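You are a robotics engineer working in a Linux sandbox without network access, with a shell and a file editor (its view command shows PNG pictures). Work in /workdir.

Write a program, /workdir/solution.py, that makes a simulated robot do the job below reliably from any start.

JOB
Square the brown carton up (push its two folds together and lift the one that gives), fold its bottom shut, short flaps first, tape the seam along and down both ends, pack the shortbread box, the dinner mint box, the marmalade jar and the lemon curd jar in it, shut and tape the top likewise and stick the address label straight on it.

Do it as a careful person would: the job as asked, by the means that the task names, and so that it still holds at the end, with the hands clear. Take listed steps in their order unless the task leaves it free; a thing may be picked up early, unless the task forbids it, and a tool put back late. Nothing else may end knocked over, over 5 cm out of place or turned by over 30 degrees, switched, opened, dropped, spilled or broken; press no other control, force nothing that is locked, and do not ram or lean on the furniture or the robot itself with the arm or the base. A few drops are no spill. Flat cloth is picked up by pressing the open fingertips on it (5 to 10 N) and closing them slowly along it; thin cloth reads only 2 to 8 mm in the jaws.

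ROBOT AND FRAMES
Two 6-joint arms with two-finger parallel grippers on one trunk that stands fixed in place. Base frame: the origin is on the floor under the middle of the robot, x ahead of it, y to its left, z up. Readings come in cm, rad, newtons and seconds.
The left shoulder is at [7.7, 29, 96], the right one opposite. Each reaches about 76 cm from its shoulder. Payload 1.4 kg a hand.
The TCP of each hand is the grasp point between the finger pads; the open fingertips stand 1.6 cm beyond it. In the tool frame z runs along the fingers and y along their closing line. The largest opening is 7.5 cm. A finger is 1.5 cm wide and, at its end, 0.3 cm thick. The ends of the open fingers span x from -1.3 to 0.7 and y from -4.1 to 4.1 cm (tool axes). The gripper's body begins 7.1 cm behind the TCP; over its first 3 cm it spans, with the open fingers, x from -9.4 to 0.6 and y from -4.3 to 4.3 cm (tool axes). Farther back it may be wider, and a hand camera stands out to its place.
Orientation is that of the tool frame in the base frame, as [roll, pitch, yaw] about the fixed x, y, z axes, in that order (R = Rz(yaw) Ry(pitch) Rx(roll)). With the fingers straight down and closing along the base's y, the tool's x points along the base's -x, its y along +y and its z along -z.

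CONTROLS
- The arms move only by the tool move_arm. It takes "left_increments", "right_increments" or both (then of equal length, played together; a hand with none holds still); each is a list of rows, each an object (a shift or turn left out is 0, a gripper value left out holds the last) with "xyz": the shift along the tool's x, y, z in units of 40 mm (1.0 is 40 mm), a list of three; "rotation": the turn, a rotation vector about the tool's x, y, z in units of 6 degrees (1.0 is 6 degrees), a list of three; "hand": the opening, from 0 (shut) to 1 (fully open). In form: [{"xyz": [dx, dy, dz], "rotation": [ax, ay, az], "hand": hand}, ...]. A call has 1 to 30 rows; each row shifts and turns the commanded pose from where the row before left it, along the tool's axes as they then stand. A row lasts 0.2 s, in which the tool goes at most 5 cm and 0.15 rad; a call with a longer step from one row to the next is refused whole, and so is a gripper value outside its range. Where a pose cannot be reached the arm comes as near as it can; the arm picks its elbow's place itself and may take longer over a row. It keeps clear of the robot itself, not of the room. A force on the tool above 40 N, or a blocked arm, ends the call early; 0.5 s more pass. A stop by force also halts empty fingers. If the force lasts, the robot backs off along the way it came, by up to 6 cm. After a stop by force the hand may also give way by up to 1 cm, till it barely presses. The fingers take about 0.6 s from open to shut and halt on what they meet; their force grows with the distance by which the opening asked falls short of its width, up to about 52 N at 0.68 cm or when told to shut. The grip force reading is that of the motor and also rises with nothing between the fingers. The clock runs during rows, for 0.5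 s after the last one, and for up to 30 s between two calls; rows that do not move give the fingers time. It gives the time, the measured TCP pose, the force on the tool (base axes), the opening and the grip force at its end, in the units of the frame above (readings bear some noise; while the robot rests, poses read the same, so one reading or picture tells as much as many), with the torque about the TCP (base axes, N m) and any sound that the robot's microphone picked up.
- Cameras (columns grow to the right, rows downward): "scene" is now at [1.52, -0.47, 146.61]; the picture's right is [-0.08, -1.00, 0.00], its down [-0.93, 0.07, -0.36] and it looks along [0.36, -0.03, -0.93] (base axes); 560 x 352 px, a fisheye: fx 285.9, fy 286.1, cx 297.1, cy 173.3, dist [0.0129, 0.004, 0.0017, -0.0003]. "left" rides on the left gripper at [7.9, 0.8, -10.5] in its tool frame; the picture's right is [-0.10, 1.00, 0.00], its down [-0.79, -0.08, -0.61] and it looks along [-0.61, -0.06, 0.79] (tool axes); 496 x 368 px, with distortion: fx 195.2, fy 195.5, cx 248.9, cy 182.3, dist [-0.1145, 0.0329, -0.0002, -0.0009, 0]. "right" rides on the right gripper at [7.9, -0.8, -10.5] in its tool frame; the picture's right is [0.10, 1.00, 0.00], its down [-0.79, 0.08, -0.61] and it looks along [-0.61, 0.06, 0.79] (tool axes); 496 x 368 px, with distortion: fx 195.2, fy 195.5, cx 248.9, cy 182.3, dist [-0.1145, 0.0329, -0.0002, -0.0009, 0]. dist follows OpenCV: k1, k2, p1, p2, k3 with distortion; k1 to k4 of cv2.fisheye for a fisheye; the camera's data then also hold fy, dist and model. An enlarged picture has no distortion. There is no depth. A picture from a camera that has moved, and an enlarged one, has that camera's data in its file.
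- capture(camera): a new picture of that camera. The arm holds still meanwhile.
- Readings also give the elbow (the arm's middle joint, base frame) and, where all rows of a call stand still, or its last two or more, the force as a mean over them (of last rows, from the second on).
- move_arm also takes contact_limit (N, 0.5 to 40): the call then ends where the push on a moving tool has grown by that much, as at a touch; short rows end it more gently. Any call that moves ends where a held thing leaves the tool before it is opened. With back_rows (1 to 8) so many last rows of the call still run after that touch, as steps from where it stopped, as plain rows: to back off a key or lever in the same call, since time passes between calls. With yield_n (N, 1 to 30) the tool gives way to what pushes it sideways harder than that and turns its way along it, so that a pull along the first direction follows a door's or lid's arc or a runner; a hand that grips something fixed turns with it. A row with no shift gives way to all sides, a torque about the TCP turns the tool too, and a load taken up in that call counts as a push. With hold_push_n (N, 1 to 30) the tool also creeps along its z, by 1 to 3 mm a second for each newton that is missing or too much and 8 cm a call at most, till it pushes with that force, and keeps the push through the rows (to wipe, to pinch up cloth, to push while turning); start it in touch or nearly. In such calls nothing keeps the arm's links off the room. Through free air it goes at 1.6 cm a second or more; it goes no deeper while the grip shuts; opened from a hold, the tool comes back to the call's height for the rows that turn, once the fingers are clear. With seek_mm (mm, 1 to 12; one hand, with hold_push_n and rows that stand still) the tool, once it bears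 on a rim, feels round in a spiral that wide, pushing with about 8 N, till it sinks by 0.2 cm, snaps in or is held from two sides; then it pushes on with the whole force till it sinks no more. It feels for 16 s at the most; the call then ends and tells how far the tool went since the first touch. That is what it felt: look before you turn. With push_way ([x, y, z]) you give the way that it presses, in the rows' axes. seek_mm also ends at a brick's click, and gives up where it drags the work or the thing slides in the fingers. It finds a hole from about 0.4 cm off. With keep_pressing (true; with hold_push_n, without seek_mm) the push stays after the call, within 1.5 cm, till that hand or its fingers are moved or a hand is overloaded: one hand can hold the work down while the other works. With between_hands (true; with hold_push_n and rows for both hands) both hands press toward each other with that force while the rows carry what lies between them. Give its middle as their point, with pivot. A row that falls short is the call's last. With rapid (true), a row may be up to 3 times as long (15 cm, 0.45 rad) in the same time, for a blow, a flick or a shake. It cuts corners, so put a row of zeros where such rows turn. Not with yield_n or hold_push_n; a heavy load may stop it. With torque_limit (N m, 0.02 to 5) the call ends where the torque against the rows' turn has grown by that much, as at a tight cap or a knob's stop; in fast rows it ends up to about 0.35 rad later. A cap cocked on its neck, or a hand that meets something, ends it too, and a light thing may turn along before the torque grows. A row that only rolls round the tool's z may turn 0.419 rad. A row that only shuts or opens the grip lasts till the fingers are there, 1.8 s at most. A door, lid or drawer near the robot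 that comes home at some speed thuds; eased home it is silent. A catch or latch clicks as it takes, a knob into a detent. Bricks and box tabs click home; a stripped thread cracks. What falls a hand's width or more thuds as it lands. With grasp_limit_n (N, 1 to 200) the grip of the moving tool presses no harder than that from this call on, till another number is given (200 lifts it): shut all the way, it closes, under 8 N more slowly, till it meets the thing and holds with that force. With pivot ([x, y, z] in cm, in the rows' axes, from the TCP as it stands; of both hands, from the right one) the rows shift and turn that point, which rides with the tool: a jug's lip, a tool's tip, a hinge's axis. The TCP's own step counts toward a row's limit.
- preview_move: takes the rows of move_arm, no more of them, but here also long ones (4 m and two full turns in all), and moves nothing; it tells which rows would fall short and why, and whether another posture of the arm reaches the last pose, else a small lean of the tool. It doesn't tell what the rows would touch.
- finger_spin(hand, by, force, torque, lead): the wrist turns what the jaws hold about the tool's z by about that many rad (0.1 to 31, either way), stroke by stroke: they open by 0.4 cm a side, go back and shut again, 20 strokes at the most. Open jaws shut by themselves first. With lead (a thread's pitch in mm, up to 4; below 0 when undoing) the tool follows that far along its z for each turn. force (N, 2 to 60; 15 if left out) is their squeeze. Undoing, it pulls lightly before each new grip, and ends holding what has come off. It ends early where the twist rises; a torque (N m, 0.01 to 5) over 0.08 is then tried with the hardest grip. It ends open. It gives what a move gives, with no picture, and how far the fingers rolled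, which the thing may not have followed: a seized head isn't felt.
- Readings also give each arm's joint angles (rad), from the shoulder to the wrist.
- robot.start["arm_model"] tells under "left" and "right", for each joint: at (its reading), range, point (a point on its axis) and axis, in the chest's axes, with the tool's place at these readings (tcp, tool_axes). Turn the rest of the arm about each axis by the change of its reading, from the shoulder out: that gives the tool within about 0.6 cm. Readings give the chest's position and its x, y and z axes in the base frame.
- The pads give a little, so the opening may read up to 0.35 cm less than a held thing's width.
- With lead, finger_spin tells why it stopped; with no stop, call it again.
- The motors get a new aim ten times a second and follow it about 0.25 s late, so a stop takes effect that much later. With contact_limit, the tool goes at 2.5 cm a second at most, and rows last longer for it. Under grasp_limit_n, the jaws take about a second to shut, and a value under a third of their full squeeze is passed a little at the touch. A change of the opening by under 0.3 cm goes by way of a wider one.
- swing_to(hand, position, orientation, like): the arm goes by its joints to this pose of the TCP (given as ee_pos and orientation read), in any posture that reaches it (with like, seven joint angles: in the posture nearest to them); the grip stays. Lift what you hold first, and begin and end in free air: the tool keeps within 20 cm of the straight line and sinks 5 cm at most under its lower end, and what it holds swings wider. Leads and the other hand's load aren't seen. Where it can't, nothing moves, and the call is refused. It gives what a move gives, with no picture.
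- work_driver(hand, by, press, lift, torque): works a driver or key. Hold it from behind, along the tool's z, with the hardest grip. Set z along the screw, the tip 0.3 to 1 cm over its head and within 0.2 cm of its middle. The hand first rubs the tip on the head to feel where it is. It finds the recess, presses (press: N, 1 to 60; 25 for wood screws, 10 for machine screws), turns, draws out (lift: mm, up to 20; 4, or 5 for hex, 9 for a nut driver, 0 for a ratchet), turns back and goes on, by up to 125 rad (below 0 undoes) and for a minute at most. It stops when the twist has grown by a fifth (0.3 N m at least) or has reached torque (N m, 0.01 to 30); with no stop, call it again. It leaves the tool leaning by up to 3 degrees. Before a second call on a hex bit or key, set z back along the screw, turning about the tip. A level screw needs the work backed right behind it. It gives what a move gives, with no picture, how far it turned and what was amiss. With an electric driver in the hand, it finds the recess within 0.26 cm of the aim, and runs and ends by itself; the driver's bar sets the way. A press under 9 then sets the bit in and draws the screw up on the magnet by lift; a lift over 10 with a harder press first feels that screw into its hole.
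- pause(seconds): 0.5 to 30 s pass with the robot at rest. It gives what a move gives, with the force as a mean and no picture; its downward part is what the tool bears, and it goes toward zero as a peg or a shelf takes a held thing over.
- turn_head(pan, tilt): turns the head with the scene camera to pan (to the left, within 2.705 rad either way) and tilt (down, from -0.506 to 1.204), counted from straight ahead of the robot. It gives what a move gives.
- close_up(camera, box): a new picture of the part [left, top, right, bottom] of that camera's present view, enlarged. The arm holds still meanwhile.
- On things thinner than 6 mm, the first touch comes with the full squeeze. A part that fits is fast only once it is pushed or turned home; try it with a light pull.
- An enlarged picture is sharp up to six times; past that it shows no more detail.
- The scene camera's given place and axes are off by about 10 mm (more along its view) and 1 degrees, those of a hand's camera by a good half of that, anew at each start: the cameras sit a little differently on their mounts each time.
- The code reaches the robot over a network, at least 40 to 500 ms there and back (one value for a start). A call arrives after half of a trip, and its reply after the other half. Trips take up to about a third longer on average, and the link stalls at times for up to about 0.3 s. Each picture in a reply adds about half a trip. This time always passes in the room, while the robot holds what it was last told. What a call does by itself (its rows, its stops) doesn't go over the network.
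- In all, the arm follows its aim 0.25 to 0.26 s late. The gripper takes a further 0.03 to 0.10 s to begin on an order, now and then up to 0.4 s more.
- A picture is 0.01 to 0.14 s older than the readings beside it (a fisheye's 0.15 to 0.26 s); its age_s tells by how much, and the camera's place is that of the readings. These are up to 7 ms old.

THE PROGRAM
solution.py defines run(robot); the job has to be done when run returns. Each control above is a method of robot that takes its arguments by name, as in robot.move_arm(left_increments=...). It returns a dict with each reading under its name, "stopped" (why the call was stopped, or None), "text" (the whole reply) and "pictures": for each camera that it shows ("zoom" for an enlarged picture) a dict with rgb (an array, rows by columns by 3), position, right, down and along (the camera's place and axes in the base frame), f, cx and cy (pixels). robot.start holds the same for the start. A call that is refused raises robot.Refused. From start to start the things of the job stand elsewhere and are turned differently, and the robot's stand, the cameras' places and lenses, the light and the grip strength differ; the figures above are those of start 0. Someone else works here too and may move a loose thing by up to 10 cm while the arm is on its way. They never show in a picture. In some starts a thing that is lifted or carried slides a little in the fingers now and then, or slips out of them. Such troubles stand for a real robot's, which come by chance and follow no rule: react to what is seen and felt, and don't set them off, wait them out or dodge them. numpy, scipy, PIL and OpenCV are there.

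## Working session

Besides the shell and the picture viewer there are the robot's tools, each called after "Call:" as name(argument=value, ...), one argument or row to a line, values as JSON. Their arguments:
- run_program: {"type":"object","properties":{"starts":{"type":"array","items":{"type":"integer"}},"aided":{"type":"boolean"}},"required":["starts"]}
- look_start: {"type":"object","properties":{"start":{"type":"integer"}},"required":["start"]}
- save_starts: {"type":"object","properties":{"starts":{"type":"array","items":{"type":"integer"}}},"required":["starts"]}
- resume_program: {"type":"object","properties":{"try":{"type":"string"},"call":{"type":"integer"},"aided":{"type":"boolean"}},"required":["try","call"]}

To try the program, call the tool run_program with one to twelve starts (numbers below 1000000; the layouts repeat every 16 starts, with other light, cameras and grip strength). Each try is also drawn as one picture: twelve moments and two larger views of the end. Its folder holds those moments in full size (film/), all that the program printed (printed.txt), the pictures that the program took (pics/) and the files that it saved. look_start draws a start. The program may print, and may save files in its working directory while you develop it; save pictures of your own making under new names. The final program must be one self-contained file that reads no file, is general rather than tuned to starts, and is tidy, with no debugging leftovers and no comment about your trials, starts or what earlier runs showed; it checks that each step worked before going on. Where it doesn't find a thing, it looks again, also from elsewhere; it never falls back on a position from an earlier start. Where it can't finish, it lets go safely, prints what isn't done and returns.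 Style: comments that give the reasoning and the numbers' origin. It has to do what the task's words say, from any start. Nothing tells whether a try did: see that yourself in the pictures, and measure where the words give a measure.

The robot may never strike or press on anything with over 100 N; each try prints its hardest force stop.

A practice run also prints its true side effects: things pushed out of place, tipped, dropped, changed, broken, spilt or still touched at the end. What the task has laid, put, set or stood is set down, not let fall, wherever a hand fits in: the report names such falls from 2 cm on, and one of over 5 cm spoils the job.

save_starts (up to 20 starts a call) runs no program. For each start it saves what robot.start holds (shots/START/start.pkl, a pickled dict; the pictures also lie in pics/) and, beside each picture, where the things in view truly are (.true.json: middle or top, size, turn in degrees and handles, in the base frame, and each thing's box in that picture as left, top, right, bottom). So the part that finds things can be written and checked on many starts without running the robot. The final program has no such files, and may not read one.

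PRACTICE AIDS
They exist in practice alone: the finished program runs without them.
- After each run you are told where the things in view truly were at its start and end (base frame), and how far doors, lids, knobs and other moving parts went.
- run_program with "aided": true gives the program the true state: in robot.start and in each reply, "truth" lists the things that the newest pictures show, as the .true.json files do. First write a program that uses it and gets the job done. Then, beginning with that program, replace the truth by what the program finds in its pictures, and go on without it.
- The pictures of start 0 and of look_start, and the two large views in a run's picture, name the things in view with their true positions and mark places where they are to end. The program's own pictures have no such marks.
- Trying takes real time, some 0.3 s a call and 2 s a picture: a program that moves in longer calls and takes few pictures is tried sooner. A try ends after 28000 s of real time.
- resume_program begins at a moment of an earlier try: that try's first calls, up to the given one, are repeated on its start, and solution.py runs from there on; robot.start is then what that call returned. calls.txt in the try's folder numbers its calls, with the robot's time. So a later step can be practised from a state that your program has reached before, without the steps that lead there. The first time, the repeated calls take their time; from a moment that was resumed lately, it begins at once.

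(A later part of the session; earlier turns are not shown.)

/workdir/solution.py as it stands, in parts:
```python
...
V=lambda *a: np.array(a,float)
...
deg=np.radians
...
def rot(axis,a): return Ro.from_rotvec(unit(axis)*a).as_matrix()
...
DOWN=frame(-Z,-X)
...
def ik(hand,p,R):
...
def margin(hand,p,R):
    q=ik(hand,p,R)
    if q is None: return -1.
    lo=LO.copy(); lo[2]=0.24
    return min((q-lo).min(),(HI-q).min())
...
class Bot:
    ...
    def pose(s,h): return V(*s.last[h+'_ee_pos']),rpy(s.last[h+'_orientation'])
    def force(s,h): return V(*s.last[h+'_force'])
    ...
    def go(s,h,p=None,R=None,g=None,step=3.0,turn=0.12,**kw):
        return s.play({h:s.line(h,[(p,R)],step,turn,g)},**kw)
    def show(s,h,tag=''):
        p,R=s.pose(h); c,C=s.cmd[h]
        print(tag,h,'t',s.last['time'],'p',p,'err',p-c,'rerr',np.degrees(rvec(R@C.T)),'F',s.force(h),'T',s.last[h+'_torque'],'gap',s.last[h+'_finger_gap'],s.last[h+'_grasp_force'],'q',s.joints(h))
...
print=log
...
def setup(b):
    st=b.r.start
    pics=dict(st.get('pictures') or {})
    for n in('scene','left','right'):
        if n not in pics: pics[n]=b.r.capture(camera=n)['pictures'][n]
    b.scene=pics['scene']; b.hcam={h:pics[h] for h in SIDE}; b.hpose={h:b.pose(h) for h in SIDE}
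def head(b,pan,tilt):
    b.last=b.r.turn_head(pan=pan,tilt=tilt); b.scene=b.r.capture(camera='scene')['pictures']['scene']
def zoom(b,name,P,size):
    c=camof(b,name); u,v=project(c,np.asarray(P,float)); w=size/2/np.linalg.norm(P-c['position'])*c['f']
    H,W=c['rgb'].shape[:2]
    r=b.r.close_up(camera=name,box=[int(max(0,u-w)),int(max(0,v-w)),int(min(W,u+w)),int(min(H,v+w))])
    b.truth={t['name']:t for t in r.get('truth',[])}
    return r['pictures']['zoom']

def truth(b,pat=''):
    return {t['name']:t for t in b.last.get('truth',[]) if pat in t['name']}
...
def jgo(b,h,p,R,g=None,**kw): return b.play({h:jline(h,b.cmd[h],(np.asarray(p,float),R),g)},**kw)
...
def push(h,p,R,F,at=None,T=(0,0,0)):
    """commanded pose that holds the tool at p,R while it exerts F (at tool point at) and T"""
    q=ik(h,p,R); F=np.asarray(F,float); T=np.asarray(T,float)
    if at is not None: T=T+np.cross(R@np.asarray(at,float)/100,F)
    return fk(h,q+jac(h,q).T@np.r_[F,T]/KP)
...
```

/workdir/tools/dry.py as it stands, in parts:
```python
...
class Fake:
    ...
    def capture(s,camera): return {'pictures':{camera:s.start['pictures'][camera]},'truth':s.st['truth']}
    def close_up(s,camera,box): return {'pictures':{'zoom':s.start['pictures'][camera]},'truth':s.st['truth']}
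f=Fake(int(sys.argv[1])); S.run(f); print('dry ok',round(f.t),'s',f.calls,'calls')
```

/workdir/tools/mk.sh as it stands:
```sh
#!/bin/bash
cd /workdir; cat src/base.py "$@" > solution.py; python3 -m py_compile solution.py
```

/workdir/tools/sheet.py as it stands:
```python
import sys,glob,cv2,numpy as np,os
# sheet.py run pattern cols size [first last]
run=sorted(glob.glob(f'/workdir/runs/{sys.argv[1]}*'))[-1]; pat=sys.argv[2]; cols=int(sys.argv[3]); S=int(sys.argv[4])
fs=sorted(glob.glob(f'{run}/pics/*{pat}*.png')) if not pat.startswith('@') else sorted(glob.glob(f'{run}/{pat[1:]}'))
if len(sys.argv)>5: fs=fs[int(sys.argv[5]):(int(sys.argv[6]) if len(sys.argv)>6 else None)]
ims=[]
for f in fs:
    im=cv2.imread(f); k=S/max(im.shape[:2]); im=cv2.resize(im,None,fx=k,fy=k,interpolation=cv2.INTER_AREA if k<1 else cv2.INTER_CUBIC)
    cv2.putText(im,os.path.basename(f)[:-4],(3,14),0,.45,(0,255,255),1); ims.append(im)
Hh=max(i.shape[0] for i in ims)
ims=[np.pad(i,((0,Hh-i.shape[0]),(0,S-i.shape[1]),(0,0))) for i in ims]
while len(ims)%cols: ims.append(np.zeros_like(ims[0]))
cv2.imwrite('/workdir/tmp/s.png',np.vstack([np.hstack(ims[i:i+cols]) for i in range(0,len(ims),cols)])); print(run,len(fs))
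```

View /workdir/tmp/a.png

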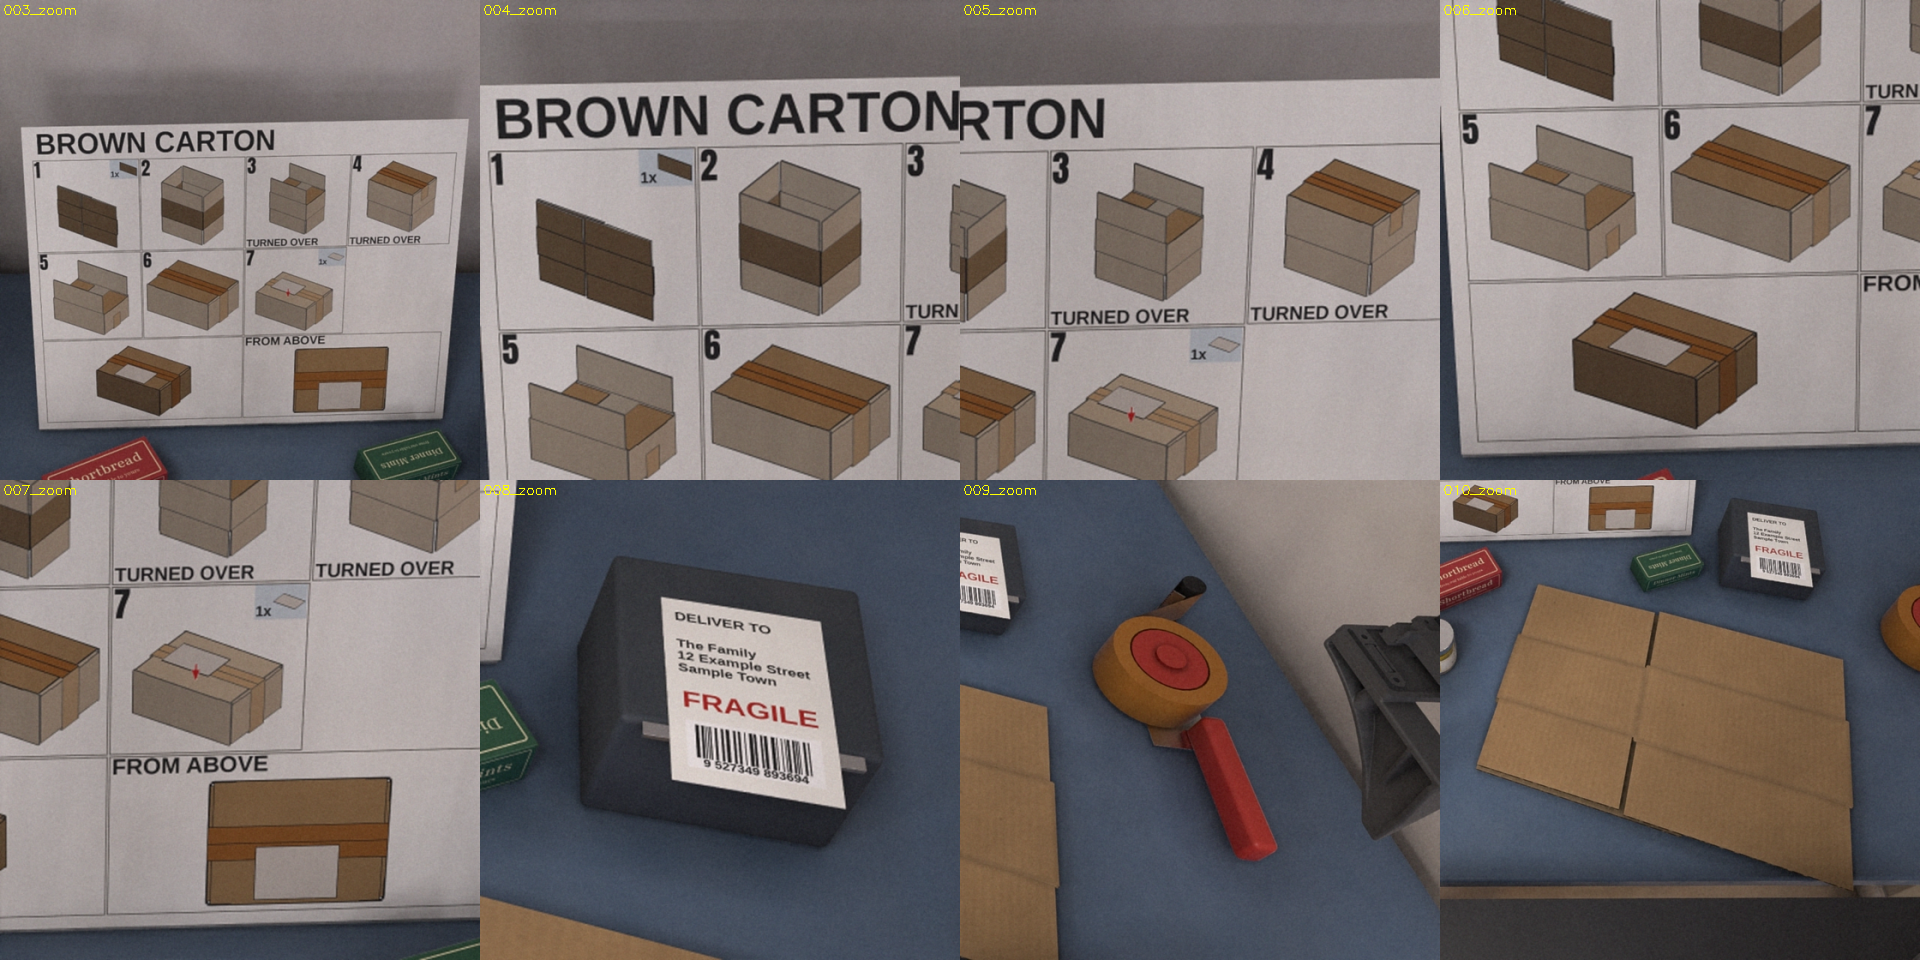

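View /workdir/tmp/s.png

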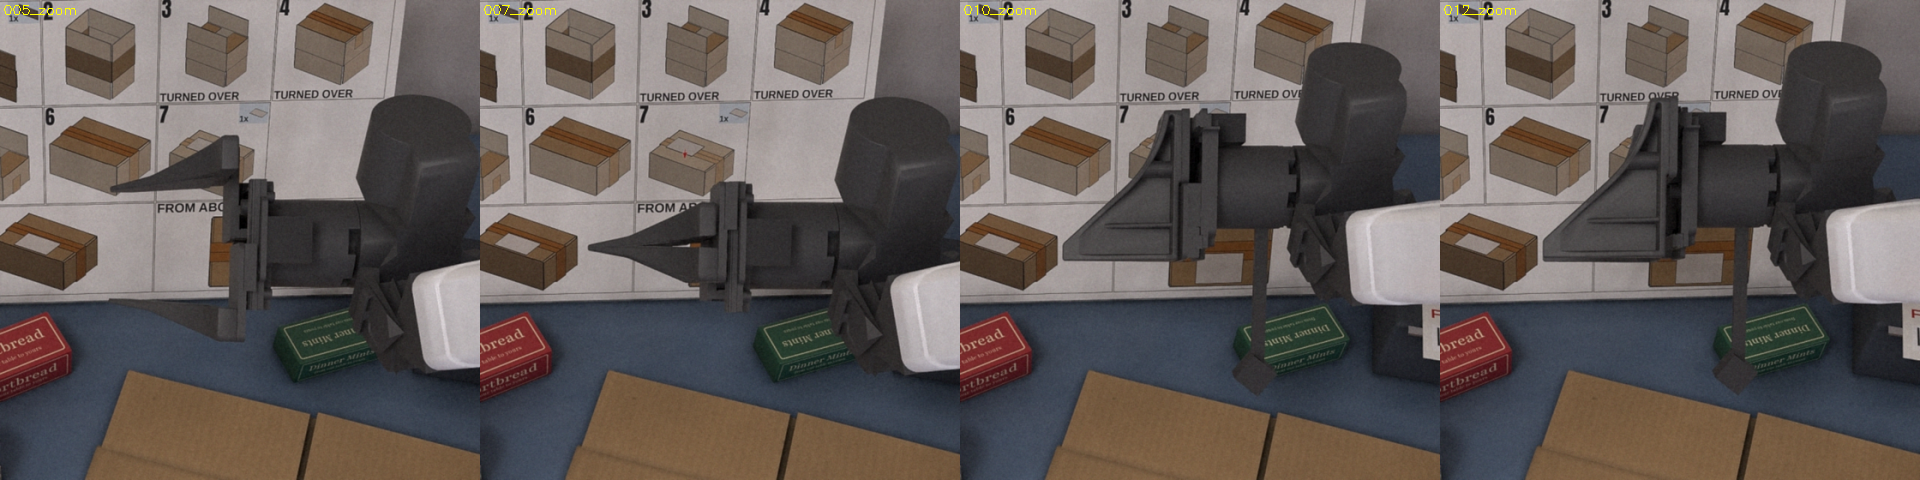

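```bash
cd /workdir; python3 tools/sheet.py 005 zoom 4 480; cat exp/e2.py | head -60
```

```text
/workdir/runs/005_start0 11
def run(robot):
    b=Bot(robot); setup(b); h='right'; t0=time.time()
    head(b,-0.5,0.85)
    Rg=rot(Z,deg(10)); c=V(51.4,-41.6,76.9); H=V(42.5,-44.9,76.9)
    zoom(b,'scene',c,38)
    b.go(h,V(40,-43,90),Rg@DOWN)
    zoom(b,h,c+V(3,0,0),25)
    b.go(h,V(55,-41,86),Rg@DOWN)
    zoom(b,h,c+V(10,0,0),18)
    b.go(h,V(45,-41,92),Rg@DOWN)
    b.go(h,H+V(0,0,8),Rg@DOWN,g=1)
    b.go(h,H+V(0,0,0),Rg@DOWN,step=2)
    b.go(h,g=0); b.show(h,'grip')
    b.go(h,H+V(0,0,15),step=2); b.show(h,'lift')
    print(time.time()-t0,b.last['time'])
    # show it to the head camera
    b.go('left',V(25,45,100))
    for R,p in [(rot(X,deg(80))@DOWN,V(38,-10,105)),(rot(Z,deg(-35))@rot(X,deg(100))@DOWN,V(38,-28,105)),(rot(Y,deg(-70))@DOWN,V(42,-22,105)),(rot(Z,deg(60))@rot(Y,deg(-30))@DOWN,V(40,-20,103))]:
        print(ik(h,p,R),margin(h,p,R))
        b.go(h,p,R); b.show(h)
        G=p+R@DOWN.T@V(10,1.7,0)
        z=zoom(b,'scene',G,34); print(b.truth.get('red tape gun'))
        zoom(b,'scene',p+R@DOWN.T@V(19,1.7,0),17)
    print(time.time()-t0,b.last['time'])
```

View /workdir/tmp/s.png

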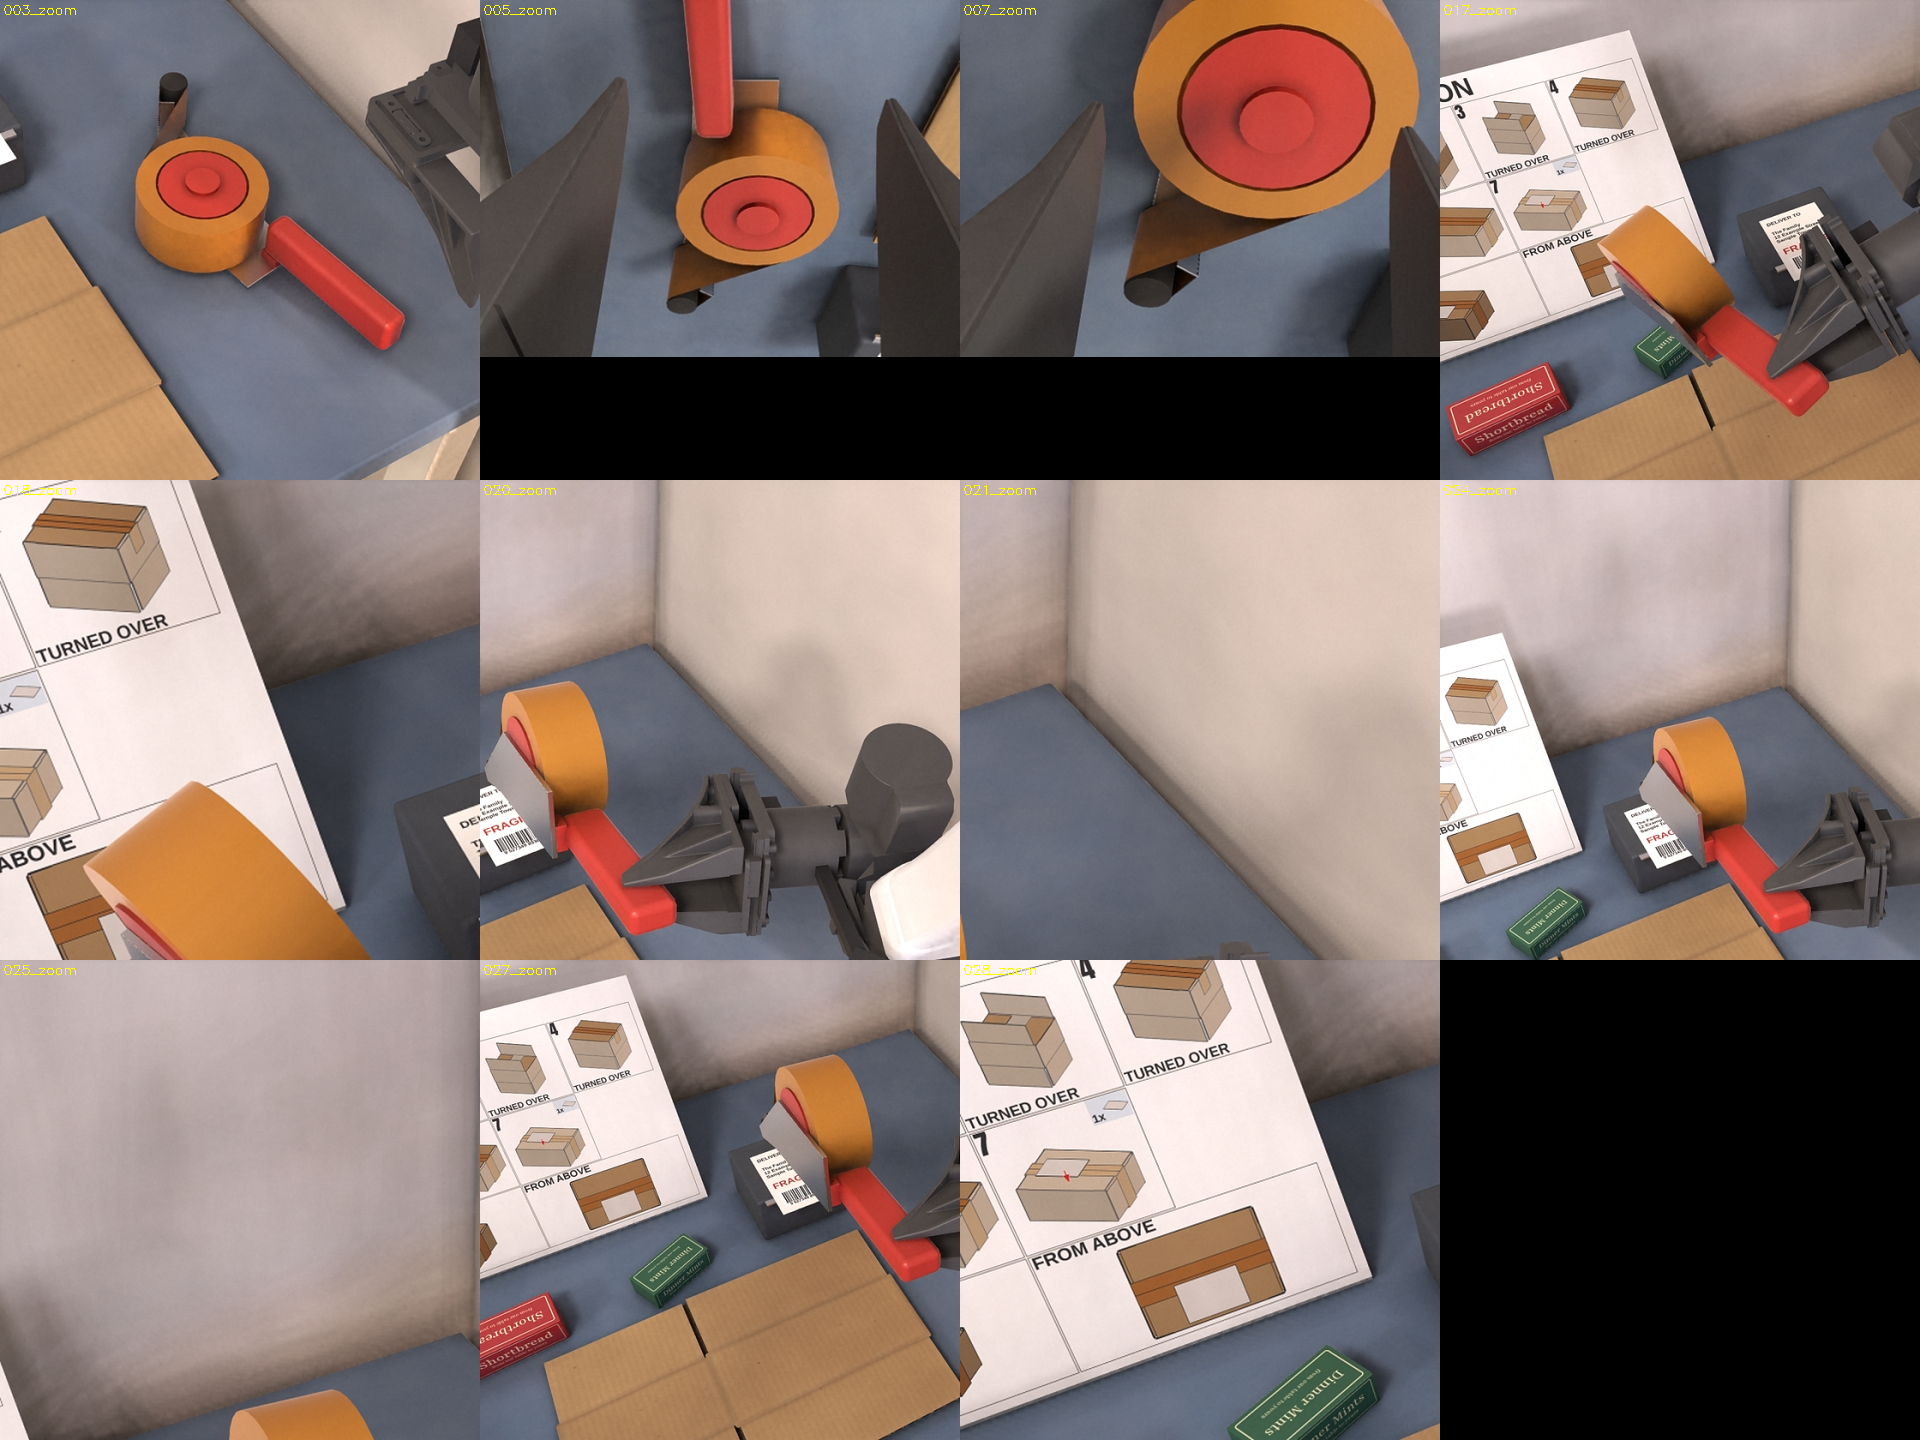

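```bash
cd /workdir; python3 -c "
import cv2,numpy as np
a=cv2.imread('runs/005_start0/pics/007_zoom.png')[190:340,140:300]
b=cv2.imread('runs/005_start0/pics/003_zoom.png')[70:190,140:268]
c=cv2.imread('runs/003_start5/pics/009_zoom.png')[90:190,180:287]
f=lambda i:(255*(cv2.resize(i,(640,600),interpolation=cv2.INTER_CUBIC)/255.)**.6).astype(np.uint8)
cv2.imwrite('tmp/s.png',np.hstack([f(a),f(b),f(c)]))"
```

```text
(no output)
```

View /workdir/tmp/s.png

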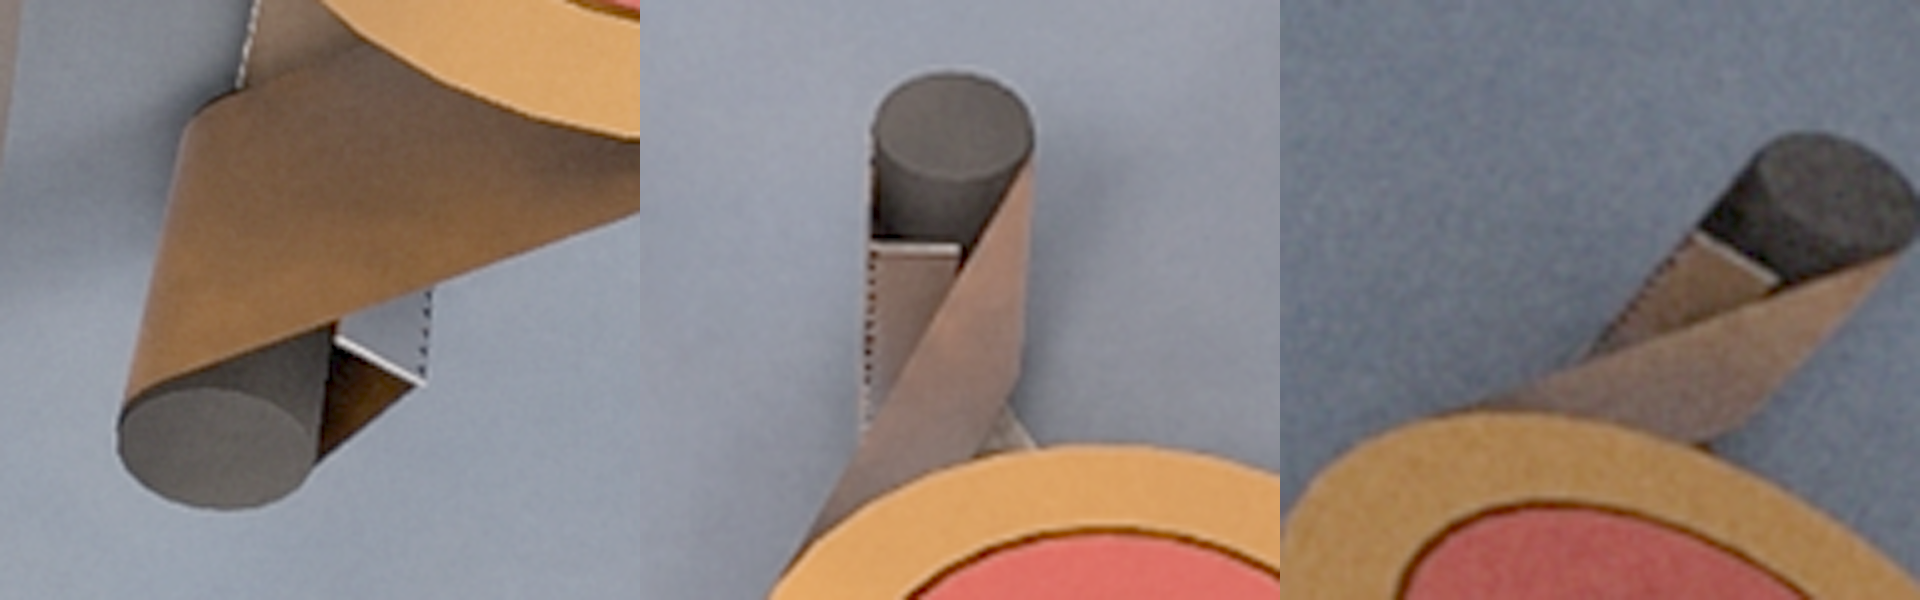

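```bash
cd /workdir; cat > exp/gunlib.py <<'EOF'
ROLLER=V(14.1,-5,0); COM=V(-9.6,4.5,0); MG=4.4
def gunpose(t):
    Rg=rot(Z,deg(t['yaw'])); return V(*t['centre'])+Rg@ROLLER,Rg
class Gun:
    def __init__(s,b,G,Rg):
        s.b=b; p,R=b.pose('right'); s.o=R.T@(G-p); s.M=R.T@Rg
    def tool(s,G,Rg,F=V(0,0,0),w=1.):
        R=Rg@s.M.T; p=G-R@s.o; W=V(0,0,MG*w)
        T=(np.cross(G-p,F)+np.cross(G+Rg@COM-p,W))/100
        if ik('right',p,R) is None: raise RuntimeError(f'gun pose out of reach {p}')
        return push('right',p,R,F+W,T=T)
    def now(s):
        p,R=s.b.pose('right'); return p+R@s.o,R@s.M
def upright(t,a):
    hd=np.cos(deg(a))*t+np.sin(deg(a))*Z; zg=np.cross(Z,t); return np.column_stack([-hd,np.cross(zg,-hd),zg])
EOF
cat > exp/e9.py <<'EOF'
def run(robot):
    b=Bot(robot); setup(b); h='right'
    head(b,-0.2,0.9)
    G,Rg=gunpose(truth(b)['red tape gun']) if 'red tape gun' in truth(b) else gunpose({'centre':[51.4,-41.6,76.9],'yaw':10})
    H=G+Rg@V(-22,3.3,0)
    jgo(b,'left',V(32,35,100),DOWN,g=0)
    jgo(b,h,H+V(0,0,8),Rg@DOWN,g=.7)
    b.go(h,H+V(0,0,-.5),step=2); b.go(h,g=0); b.show(h,'grip')
    gun=Gun(b,G,Rg)
    b.go(h,*gun.tool(G+V(0,0,10),Rg),step=2); b.show(h,'lift'); print(gun.now()[0],truth(b).get('red tape gun'))
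    R2=rot(Z,deg(100)); G2=V(40,4,77.9)
    jgo(b,h,*gun.tool(G2+V(0,0,8),R2)); b.go(h,*gun.tool(G2,R2),step=1.5); b.go(h,*gun.tool(G2,R2,w=0)); b.go(h,g=.7)
    b.go(h,b.cmd[h][0]+V(0,0,9))
    zoom(b,'scene',G2,50); print(b.truth['red tape gun'])
    G,Rg=gunpose(b.truth['red tape gun']); H=G+Rg@V(-19.5,3.3,0)
    Rr=Rg@rot(Z,np.pi)@DOWN
    jgo(b,h,H+V(0,0,9),Rr); b.go(h,H+V(0,0,-.8),step=2); b.go(h,g=0); b.show(h,'grip2')
    gun=Gun(b,G,Rg)
    b.go(h,*gun.tool(G+V(0,0,14),Rg),step=2); b.show(h,'lift'); print(gun.now()[0],truth(b).get('red tape gun'))
    t=Y; S=V(50,-26,75.35+1.25)
    jgo(b,h,*gun.tool(V(50,-8,98),upright(t,10))); jgo(b,h,*gun.tool(S+V(0,0,5),upright(t,70))); b.show(h,'up')
    # left hand holds the carton
    b.go('left',V(46,10,84),rot(X,deg(-20))@DOWN); b.go('left',*push('left',V(46,9,76.2),rot(X,deg(-20))@DOWN,V(0,0,-15)),step=1.5)
    def st(tag,y,z,a,F=V(0,0,0),pic=False,step=1.5):
        b.go(h,*gun.tool(S+V(0,y,z),upright(t,a),F),step=step)
        g,R=gun.now(); tg=truth(b)
        print(tag,y,z,a,'got',g-S,round(np.degrees(np.arctan2(-R[2,0],-R[1,0]))),'F',b.force(h),'T',b.last['right_torque'],b.last['right_finger_gap'],[l for l in b.last['text'].split('\n') if 'ound' in l or 'hear' in l],{k:v for k,v in tg.items() if 'tape' in k})
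        if pic: zoom(b,'scene',g+V(0,-3,2),26)
    st('hover',0,3,70,pic=True); st('touch',0,0,70); st('press',0,0,70,V(0,0,-6),True)
    for y in (3,6,10): st('roll',y,0,70,V(0,2,-6),y==10)
    for y in (13,16): st('roll',y,0,90,V(0,2,-6),y==16)
    for a in (110,125,135,145): st('tilt',16,0,a,V(0,2,-4),a>130)
    st('pull',19,1,145,V(0,2,0),True); st('lift',22,6,130,V(0,0,0),True)
    print(list(b.truth)); print(b.last['text'])
EOF
tools/mk.sh exp/gunlib.py exp/e9.py; sed -i 's/^/ /;s/^ //' tools/dry.py; python3 - <<'EOF'
import sys; sys.path.insert(0,'/workdir')
import solution as S, numpy as np
from solution import *
import builtins
for a in (10,70,90,145):
    Rg=upright(Y,a); G=V(50,-26 if a==70 else -10,76.6 if a>10 else 98); H=G+Rg@V(-19.5,3.3,-.8); R=Rg@rot(Z,np.pi)@DOWN
    builtins.print(a,H,ik('right',H,R),margin('right',H,R),H-4.4*R[:,0]-16.63*R[:,2])
EOF
```

```text
10 [ 50.8    8.63 104.64] [ 0.99  0.78  1.41 -0.62  2.56 -1.4 ] 0.5457562615679259 [ 34.17  12.96 105.4 ]
70 [ 50.8  -22.43  96.05] [ 0.31  0.26  2.56 -1.25  1.88 -0.35] 0.2875647537023469 [ 34.17 -20.93 100.19]
90 [ 50.8 -13.3  96.1] [ 0.54  0.33  2.43 -1.19  2.11  0.  ] 0.34967434126457997 [ 34.17 -13.3  100.5 ]
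145 [ 50.8  -27.87  85.08] [-0.05  0.88  2.56 -1.87  1.52  0.96] -0.3373546714654867 [ 34.17 -31.47  87.61]
```

```bash
cd /workdir; python3 - <<'EOF'
import sys; sys.path.insert(0,'/workdir')
from solution import *
import builtins
for phi in (0,15,22):
  for az in (90,120,150):
    t=V(np.cos(deg(az)),np.sin(deg(az)),0)
    for S in (V(50,-26,76.6),V(56,-26,76.6),V(58,-20,76.6)):
        o=[]
        for a,y in ((70,0),(70,10),(90,16),(120,16),(145,16)):
            Rg=upright(t,a); G=S+t*y; H=G+Rg@V(-19.5,3.3,-.8); R=Rg@rot(Y,deg(-phi))@rot(Z,np.pi)@DOWN
            o.append(margin('right',H,R))
        builtins.print(phi,az,S,np.array(o))
EOF
```

```text
0 90 [ 50.  -26.   76.6] [ 0.29  0.36  0.35  0.03 -0.34]
0 90 [ 56.  -26.   76.6] [ 0.38  0.45  0.44  0.18 -0.11]
0 90 [ 58.  -20.   76.6] [ 0.45  0.56  0.54  0.26 -0.03]
0 120 [ 50.  -26.   76.6] [ 0.26  0.23  0.26  0.06 -0.11]
0 120 [ 56.  -26.   76.6] [0.35 0.3  0.32 0.21 0.09]
0 120 [ 58.  -20.   76.6] [0.4  0.36 0.38 0.26 0.13]
0 150 [ 50.  -26.   76.6] [0.27 0.22 0.26 0.22 0.18]
0 150 [ 56.  -26.   76.6] [0.3  0.28 0.33 0.27 0.23]
0 150 [ 58.  -20.   76.6] [0.46 0.31 0.36 0.4  0.36]
15 90 [ 50.  -26.   76.6] [0.67 0.87 0.79 0.53 0.04]
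15 90 [ 56.  -26.   76.6] [0.91 0.95 1.   0.65 0.23]
15 90 [ 58.  -20.   76.6] [0.99 0.86 1.02 0.71 0.27]
15 120 [ 50.  -26.   76.6] [0.55 0.45 0.49 0.64 0.43]
15 120 [ 56.  -26.   76.6] [0.79 0.66 0.71 0.8  0.56]
15 120 [ 58.  -20.   76.6] [0.9  0.84 0.87 0.79 0.56]
15 150 [ 50.  -26.   76.6] [0.48 0.37 0.48 0.24 0.12]
15 150 [ 56.  -26.   76.6] [0.5  0.58 0.49 0.26 0.13]
15 150 [ 58.  -20.   76.6] [0.65 0.66 0.65 0.36 0.2 ]
22 90 [ 50.  -26.   76.6] [0.78 0.86 0.9  0.61 0.24]
22 90 [ 56.  -26.   76.6] [1.03 0.93 1.14 0.86 0.41]
22 90 [ 58.  -20.   76.6] [1.02 0.85 1.05 0.92 0.43]
22 120 [ 50.  -26.   76.6] [0.64 0.55 0.6  0.75 0.45]
22 120 [ 56.  -26.   76.6] [0.88 0.76 0.82 0.77 0.48]
22 120 [ 58.  -20.   76.6] [1.01 0.95 0.98 0.9  0.61]
22 150 [ 50.  -26.   76.6] [0.61 0.45 0.58 0.32 0.19]
22 150 [ 56.  -26.   76.6] [ 0.62  0.66  0.58  0.33 -1.  ]
22 150 [ 58.  -20.   76.6] [0.75 0.74 0.72 0.39 0.2 ]
```

```bash
cd /workdir; sed -i 's/Rr=Rg@rot(Z,np.pi)@DOWN/Rr=Rg@rot(Y,deg(-18))@rot(Z,np.pi)@DOWN/; s/S=V(50,-26/S=V(53,-26/; s/H+V(0,0,-.8),step=2/H+V(0,0,-.5),step=2/; s/b.go(.left.,V(46,10,84)/b.go("left",V(46,10,84)/' exp/e9.py; tools/mk.sh exp/gunlib.py exp/e9.py; python3 - <<'EOF'
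import re
s=open('/workdir/tools/dry.py').read()
s=s.replace("def close_up(s,camera,box): return {'pictures':{'zoom':s.start['pictures'][camera]},'truth':s.st['truth']}","def close_up(s,camera,box): return {'pictures':{'zoom':s.start['pictures'][camera]},'truth':s.st['truth']}")
open('/workdir/tools/dry.py','w').write(s)
EOF
sed "s/G,Rg=gunpose(b.truth\['red tape gun'\])/G,Rg=G2,R2/" solution.py > tmp/sol_dry.py; cp solution.py tmp/keep.py; cp tmp/sol_dry.py solution.py; python3 tools/dry.py 0; cp tmp/keep.py solution.py
```

```text
dry ok 68 s 34 calls
```

Call:
run_program(
  starts=[0],
  aided=true,
)

```text
start 0: the program ran to its end; ended at 65 s after 44 calls; force stops 0; side effects: gift tape gun is still touched; picture: runs/013_start0/film.png
truly, at the start (base frame, cm): shortbread box middle [65.5, 14.0, 75.8], turned 95.0 degrees; brown carton inside top [43.0, 0.0, 82.8], turned -90.0 degrees; dinner mint box middle [66.2, -5.2, 75.5], turned 116.0 degrees; marmalade jar middle [49.9, 34.3, 77.0], turned 111.0 degrees; lemon curd jar middle [41.6, 35.6, 77.0], turned -94.0 degrees; address label middle [68.5, -23.5, 81.5], turned -90.0 degrees; brown carton left bottom flap middle [38.5, 3.5, 74.9], turned to 0.0 degrees (shut 90.0, open 0.0); brown carton front bottom flap middle [38.1, 0.0, 74.2], turned to 0.0 degrees (shut 90.0, open 0.0); brown carton left wall middle [47.5, 3.5, 74.9], turned to 2.0 degrees (shut 90.0, open 0.0); red tape gun middle [51.4, -41.6, 76.9], turned 10.0 degrees; brown carton right bottom flap middle [38.5, -20.5, 74.5], turned to -0.0 degrees (shut 90.0, open 0.0); brown carton left top flap middle [56.5, 3.5, 74.9], turned to 0.0 degrees (shut 90.0, open 0.0); brown carton back bottom flap middle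 [38.1, -17.0, 75.2], turned to 0.0 degrees (shut 90.0, open 0.0); brown carton back wall middle [47.5, -17.0, 75.2], turned to 178.0 degrees (shut 90.0, open 0.0); microwave timer dial middle [58.0, 46.6, 100.7], turned to 0.0 degrees (shut 0.0, open 300.0); microwave power dial middle [58.0, 46.6, 110.4], turned to 180.0 degrees (shut 0.0, open 180.0)
truly, at the end (base frame, cm): brown carton middle [50.3, -2.9, 74.2], turned -86.0 degrees; shortbread box middle [65.5, 14.0, 75.8], turned 95.0 degrees; brown carton inside top [45.8, -3.2, 82.8], turned -86.0 degrees; dinner mint box middle [67.4, -5.5, 75.5], turned 107.0 degrees; marmalade jar middle [49.9, 34.3, 77.0], turned 111.0 degrees; lemon curd jar middle [41.6, 35.6, 77.0], turned -94.0 degrees; address label middle [68.5, -23.5, 81.5], turned -90.0 degrees; red tape gun middle [51.7, -16.5, 90.0], turned 108.0 degrees; brown carton left wall middle [50.0, 0.6, 74.9], turned to 2.0 degrees (shut 90.0, open 0.0); brown carton left bottom flap middle [41.0, 0.0, 74.8], turned to 0.2 degrees (shut 90.0, open 0.0); brown carton front bottom flap middle [40.9, -3.6, 74.2], turned to 0.1 degrees (shut 90.0, open 0.0); brown carton left top flap middle [59.0, 1.3, 74.9], turned to 0.0 degrees (shut 90.0, open 0.0); brown carton front top flap middle [59.6, -2.2, 74.2], turned to 0.0 degrees (shut 90.0, open 0.0); brown carton back wall middle [51.6, -19.8, 75.2], turned to 178.0 degrees (shut 90.0, open 0.0); brown carton back top flap middle [60.9, -19.1, 75.2], turned to 0.0 degrees (shut 90.0, open 0.0); brown carton back bottom flap middle [42.2, -20.5, 75.1], turned to 0.3 degrees (shut 90.0, open 0.0)
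truly, parts that move: brown carton left bottom flap turns from 90 (shut) to 0 (open) degrees: 0 at the start, 0 to 0.3 on the way, 0.2 at the end; brown carton front bottom flap turns from 90 (shut) to 0 (open) degrees: 0 at the start, 0 to 0.1 on the way, 0.1 at the end; brown carton left wall turns from 90 (shut) to 0 (open) degrees: 2 at the start, 2 to 2 on the way, 2 at the end; brown carton right bottom flap turns from 90 (shut) to 0 (open) degrees: -0 at the start, -0 to -0 on the way, 0 at the end; brown carton left top flap turns from 90 (shut) to 0 (open) degrees: 0 at the start, 0 to 0 on the way, 0 at the end; brown carton back bottom flap turns from 90 (shut) to 0 (open) degrees: 0 at the start, 0 to 0.4 on the way, 0.3 at the end; brown carton back wall turns from 90 (shut) to 0 (open) degrees: 178 at the start, 178 to 178 on the way, 178 at the end; microwave timer dial turns from 0 (shut) to 300 (open) degrees: 0 at the start, 0 to 0 on the way, 0 at the end
```

```bash
cd /workdir; cat runs/013*/log.txt | cut -c1-420; python3 tools/sheet.py 013 zoom 5 390
```

```text
grip right t 8.0 p [ 43.95 -44.84  76.64] err [ 0.03 -0.19  0.24] rerr [-0.4  -0.25  0.12] F [ 1.7 -0.6  0.7] T [-0.09, 0.2, 0.02] gap 2.18 52.3 q [-0.32  0.88  1.44  0.82  1.58 -0.5 ]
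lift right t 9.8 p [ 44.01 -44.86  86.35] err [-1.4   0.08 -1.6 ] rerr [ 0.24  4.08 -0.15] F [ 1.   0.  -6.1] T [-0.18, 0.39, 0.02] gap 2.18 51.5 q [-0.32  0.74  1.28  1.11  1.57 -0.49]
[ 66.21 -44.14  86.72] {'name': 'red tape gun', 'centre': [51.5, -42.2, 86.5], 'size': [30.7, 12.5, 5.8], 'yaw': 6.0, 'tilt': 1, 'foot_top_z': [83.4, 89.5], 'handles': [[42.4, -44.9, 86.5]]}
{'name': 'red tape gun', 'centre': [38.0, -11.0, 78.2], 'size': [30.7, 12.5, 5.8], 'yaw': 96.0, 'tilt': 0, 'foot_top_z': [75.2, 81.2], 'handles': [[40.7, -20.1, 78.2]]}
grip2 right t 26.1 p [ 40.48 -16.19  77.87] err [0.22 0.   0.17] rerr [-0.15 -0.27  0.12] F [-0.6  0.   0.9] T [-0.09, -0.17, -0.02] gap 2.18 52.1 q [0.13 0.63 1.96 0.55 1.26 1.59]
lift right t 28.3 p [ 40.45 -16.24  91.63] err [-0.2  -1.27 -2.01] rerr [-4.61  1.48 -0.02] F [ 0.8 -0.5 -5.8] T [-0.36, -0.12, -0.01] gap 2.18 52.3 q [0.12 0.37 1.73 1.04 1.25 1.59]
[41.49  3.49 92.09] {'name': 'red tape gun', 'centre': [38.8, -10.7, 91.9], 'size': [30.7, 12.5, 5.8], 'yaw': 92.0, 'tilt': 2, 'foot_top_z': [88.8, 95.1], 'handles': [[40.9, -20.0, 91.8]]}
up right t 40.2 p [ 53.41 -22.45 101.06] err [-0.87 -0.19 -3.7 ] rerr [-0.64  6.4   0.3 ] F [ 6.2  2.6 -4. ] T [0.07, 0.01, -0.05] gap 2.18 51.9 q [ 0.32  0.1   2.13 -0.35  1.98 -0.24]
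hover 0 3 70 got [ 0.55 -0.16  3.71] 70 F [ 1.2  1.1 -0.4] T [0.09, 0.05, -0.04] 2.18 [] {'red tape gun': {'name': 'red tape gun', 'centre': [51.9, -25.6, 94.2], 'size': [30.7, 12.5, 5.8], 'yaw': -126.0, 'tilt': 79, 'foot_top_z': [77.4, 110.9], 'handles': [[53.8, -21.4, 102.5]]}}
touch 0 0 70 got [0.56 0.05 0.81] 70 F [-1.6 -1.2 -7. ] T [0.16, -0.16, 0.06] 2.18 [] {'red tape gun': {'name': 'red tape gun', 'centre': [51.9, -25.6, 91.3], 'size': [30.7, 12.5, 5.8], 'yaw': -126.0, 'tilt': 79, 'foot_top_z': [74.5, 108.0], 'handles': [[53.8, -21.4, 99.6]]}}
press 0 0 70 got [0.3  0.09 0.44] 70 F [-2.9 -0.8  4.2] T [0.04, 0.35, -0.02] 2.18 [] {'red tape gun': {'name': 'red tape gun', 'centre': [51.9, -25.6, 91.1], 'size': [30.7, 12.5, 5.8], 'yaw': -126.0, 'tilt': 79, 'foot_top_z': [74.4, 107.9], 'handles': [[53.8, -21.4, 99.4]]}}
roll 3 0 70 got [0.93 4.95 0.65] 73 F [-0.5 -1.4  0.5] T [-0.11, 0.07, 0.11] 2.18 [] {'red tape gun': {'name': 'red tape gun', 'centre': [52.3, -21.6, 91.3], 'size': [30.7, 12.5, 5.8], 'yaw': -127.0, 'tilt': 80, 'foot_top_z': [74.6, 108.0], 'handles': [[53.9, -17.7, 99.8]]}}
roll 6 0 70 got [0.99 8.25 0.74] 73 F [-1.9 -2.3  4.3] T [-0.13, 0.22, 0.09] 2.18 [] {'red tape gun': {'name': 'red tape gun', 'centre': [52.3, -18.5, 91.4], 'size': [30.7, 12.5, 5.8], 'yaw': -127.0, 'tilt': 80, 'foot_top_z': [74.7, 108.0], 'handles': [[53.9, -14.6, 99.9]]}}
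roll 10 0 70 got [ 1.16 12.77  0.85] 74 F [ 0.5 -1.3  3. ] T [-0.03, 0.15, 0.07] 2.18 [] {'red tape gun': {'name': 'red tape gun', 'centre': [52.4, -14.2, 91.4], 'size': [30.7, 12.5, 5.8], 'yaw': -128.0, 'tilt': 80, 'foot_top_z': [74.8, 108.0], 'handles': [[54.0, -10.5, 100.0]]}}
roll 13 0 90 got [ 0.23 15.3   0.29] 93 F [ 6.8  2.5 -0.5] T [0.22, -0.08, -0.03] 2.18 [] {'red tape gun': {'name': 'red tape gun', 'centre': [51.9, -16.1, 90.0], 'size': [30.7, 12.5, 5.8], 'yaw': 155.0, 'tilt': 78, 'foot_top_z': [73.8, 106.2], 'handles': [[53.9, -15.3, 99.3]]}}
roll 16 0 90 got [-0.52 18.57  0.14] 94 F [-3.3 -3.2  0.3] T [0.28, -0.01, 0.07] 2.18 [] {'red tape gun': {'name': 'red tape gun', 'centre': [51.5, -13.0, 89.9], 'size': [30.7, 12.5, 5.8], 'yaw': 156.0, 'tilt': 77, 'foot_top_z': [73.6, 106.1], 'handles': [[53.6, -12.2, 99.1]]}}
tilt 16 0 110 got [-1.6  17.63 -0.49] 112 F [ 1.6  0.  -3. ] T [0.16, -0.1, -0.07] 2.18 [] {'red tape gun': {'name': 'red tape gun', 'centre': [50.6, -17.6, 87.0], 'size': [30.7, 12.5, 5.8], 'yaw': 125.0, 'tilt': 76, 'foot_top_z': [70.3, 103.8], 'handles': [[53.2, -19.8, 95.9]]}}
tilt 16 0 125 got [-1.78 16.98 -0.86] 125 F [-0.3  0.9 -0.2] T [-0.04, -0.03, -0.08] 2.18 [] {'red tape gun': {'name': 'red tape gun', 'centre': [50.5, -20.6, 84.4], 'size': [30.7, 12.5, 5.8], 'yaw': 115.0, 'tilt': 77, 'foot_top_z': [68.3, 100.4], 'handles': [[53.1, -24.9, 92.4]]}}
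tilt 16 0 135 got [-0.61 17.04  0.66] 135 F [-0.8  0.3  2.8] T [0.04, 0.05, 0.03] 2.18 [] {'red tape gun': {'name': 'red tape gun', 'centre': [51.4, -21.9, 83.9], 'size': [30.7, 12.5, 5.8], 'yaw': 109.0, 'tilt': 82, 'foot_top_z': [68.9, 98.9], 'handles': [[53.7, -27.5, 91.2]]}}
tilt 16 0 145 got [ 0.09 17.05  2.46] 145 F [-2.1  0.1  3.8] T [0.14, -0.06, 0.08] 2.18 [] {'red tape gun': {'name': 'red tape gun', 'centre': [51.9, -22.9, 83.3], 'size': [30.7, 12.5, 5.8], 'yaw': 105.0, 'tilt': 87, 'foot_top_z': [70.0, 96.7], 'handles': [[53.9, -29.8, 89.6]]}}
pull 19 1 145 got [-0.06 20.12  3.12] 147 F [ 0.4  0.5 -3.8] T [-0.3, -0.22, -0.07] 2.18 [] {'red tape gun': {'name': 'red tape gun', 'centre': [51.7, -19.9, 83.4], 'size': [30.7, 12.5, 5.8], 'yaw': 105.0, 'tilt': 86, 'foot_top_z': [70.3, 96.6], 'handles': [[53.8, -27.0, 89.5]]}}
lift 22 6 130 got [ 0.3  22.03  6.25] 131 F [-0.6 -0.4 -9.8] T [-0.11, -0.2, 0.06] 2.18 [] {'red tape gun': {'name': 'red tape gun', 'centre': [51.7, -16.5, 90.1], 'size': [30.7, 12.5, 5.8], 'yaw': 108.0, 'tilt': 80, 'foot_top_z': [74.5, 105.6], 'handles': [[53.8, -21.6, 97.8]]}}
['brown carton', 'shortbread box', 'brown carton inside', 'dinner mint box', 'marmalade jar', 'lemon curd jar', 'address label', 'red tape gun', 'brown carton left wall', 'brown carton left bottom flap', 'brown carton front bottom flap', 'brown carton left top flap', 'brown carton front top flap', 'brown carton back wall', 'brown carton back top flap', 'brown carton back bottom flap']
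time: 64.6
left_ee_pos: [44.69, 11.0, 75.53]
left_orientation: [-2.882, -0.051, 3.136]
left_force: [-1.4, 2.8, 14.3]
left_torque: [0.16, -0.03, 0.04]
left_finger_gap: 0.0
left_grasp_force: 37.3
left_joint angles: [0.325, 0.977, 0.0, 1.33, 0.798, 1.309, 0.33]
left_elbow: [28.59, 22.41, 110.8]
right_ee_pos: [53.52, -19.0, 95.69]
right_orientation: [1.897, 0.817, 2.023]
right_force: [-0.6, -0.4, -9.8]
right_torque: [-0.11, -0.2, 0.06]
right_finger_gap: 2.18
right_grasp_force: 51.8
right_joint angles: [0.148, 0.229, 0.0, 2.351, -0.789, 1.51, 0.714]
right_elbow: [13.9, -28.8, 121.68]
right joints allow a turn about the tool's z of: [1.222, -2.793]
chest position: [-0.0, -0.01, 96.01]
chest axes: [[1.0, 0.0, 0.0002], [0.0, 1.0, 0.0], [-0.0002, 0.0, 1.0]]
head pan, tilt: [-0.201, 0.901]
/workdir/runs/013_start0 9
```

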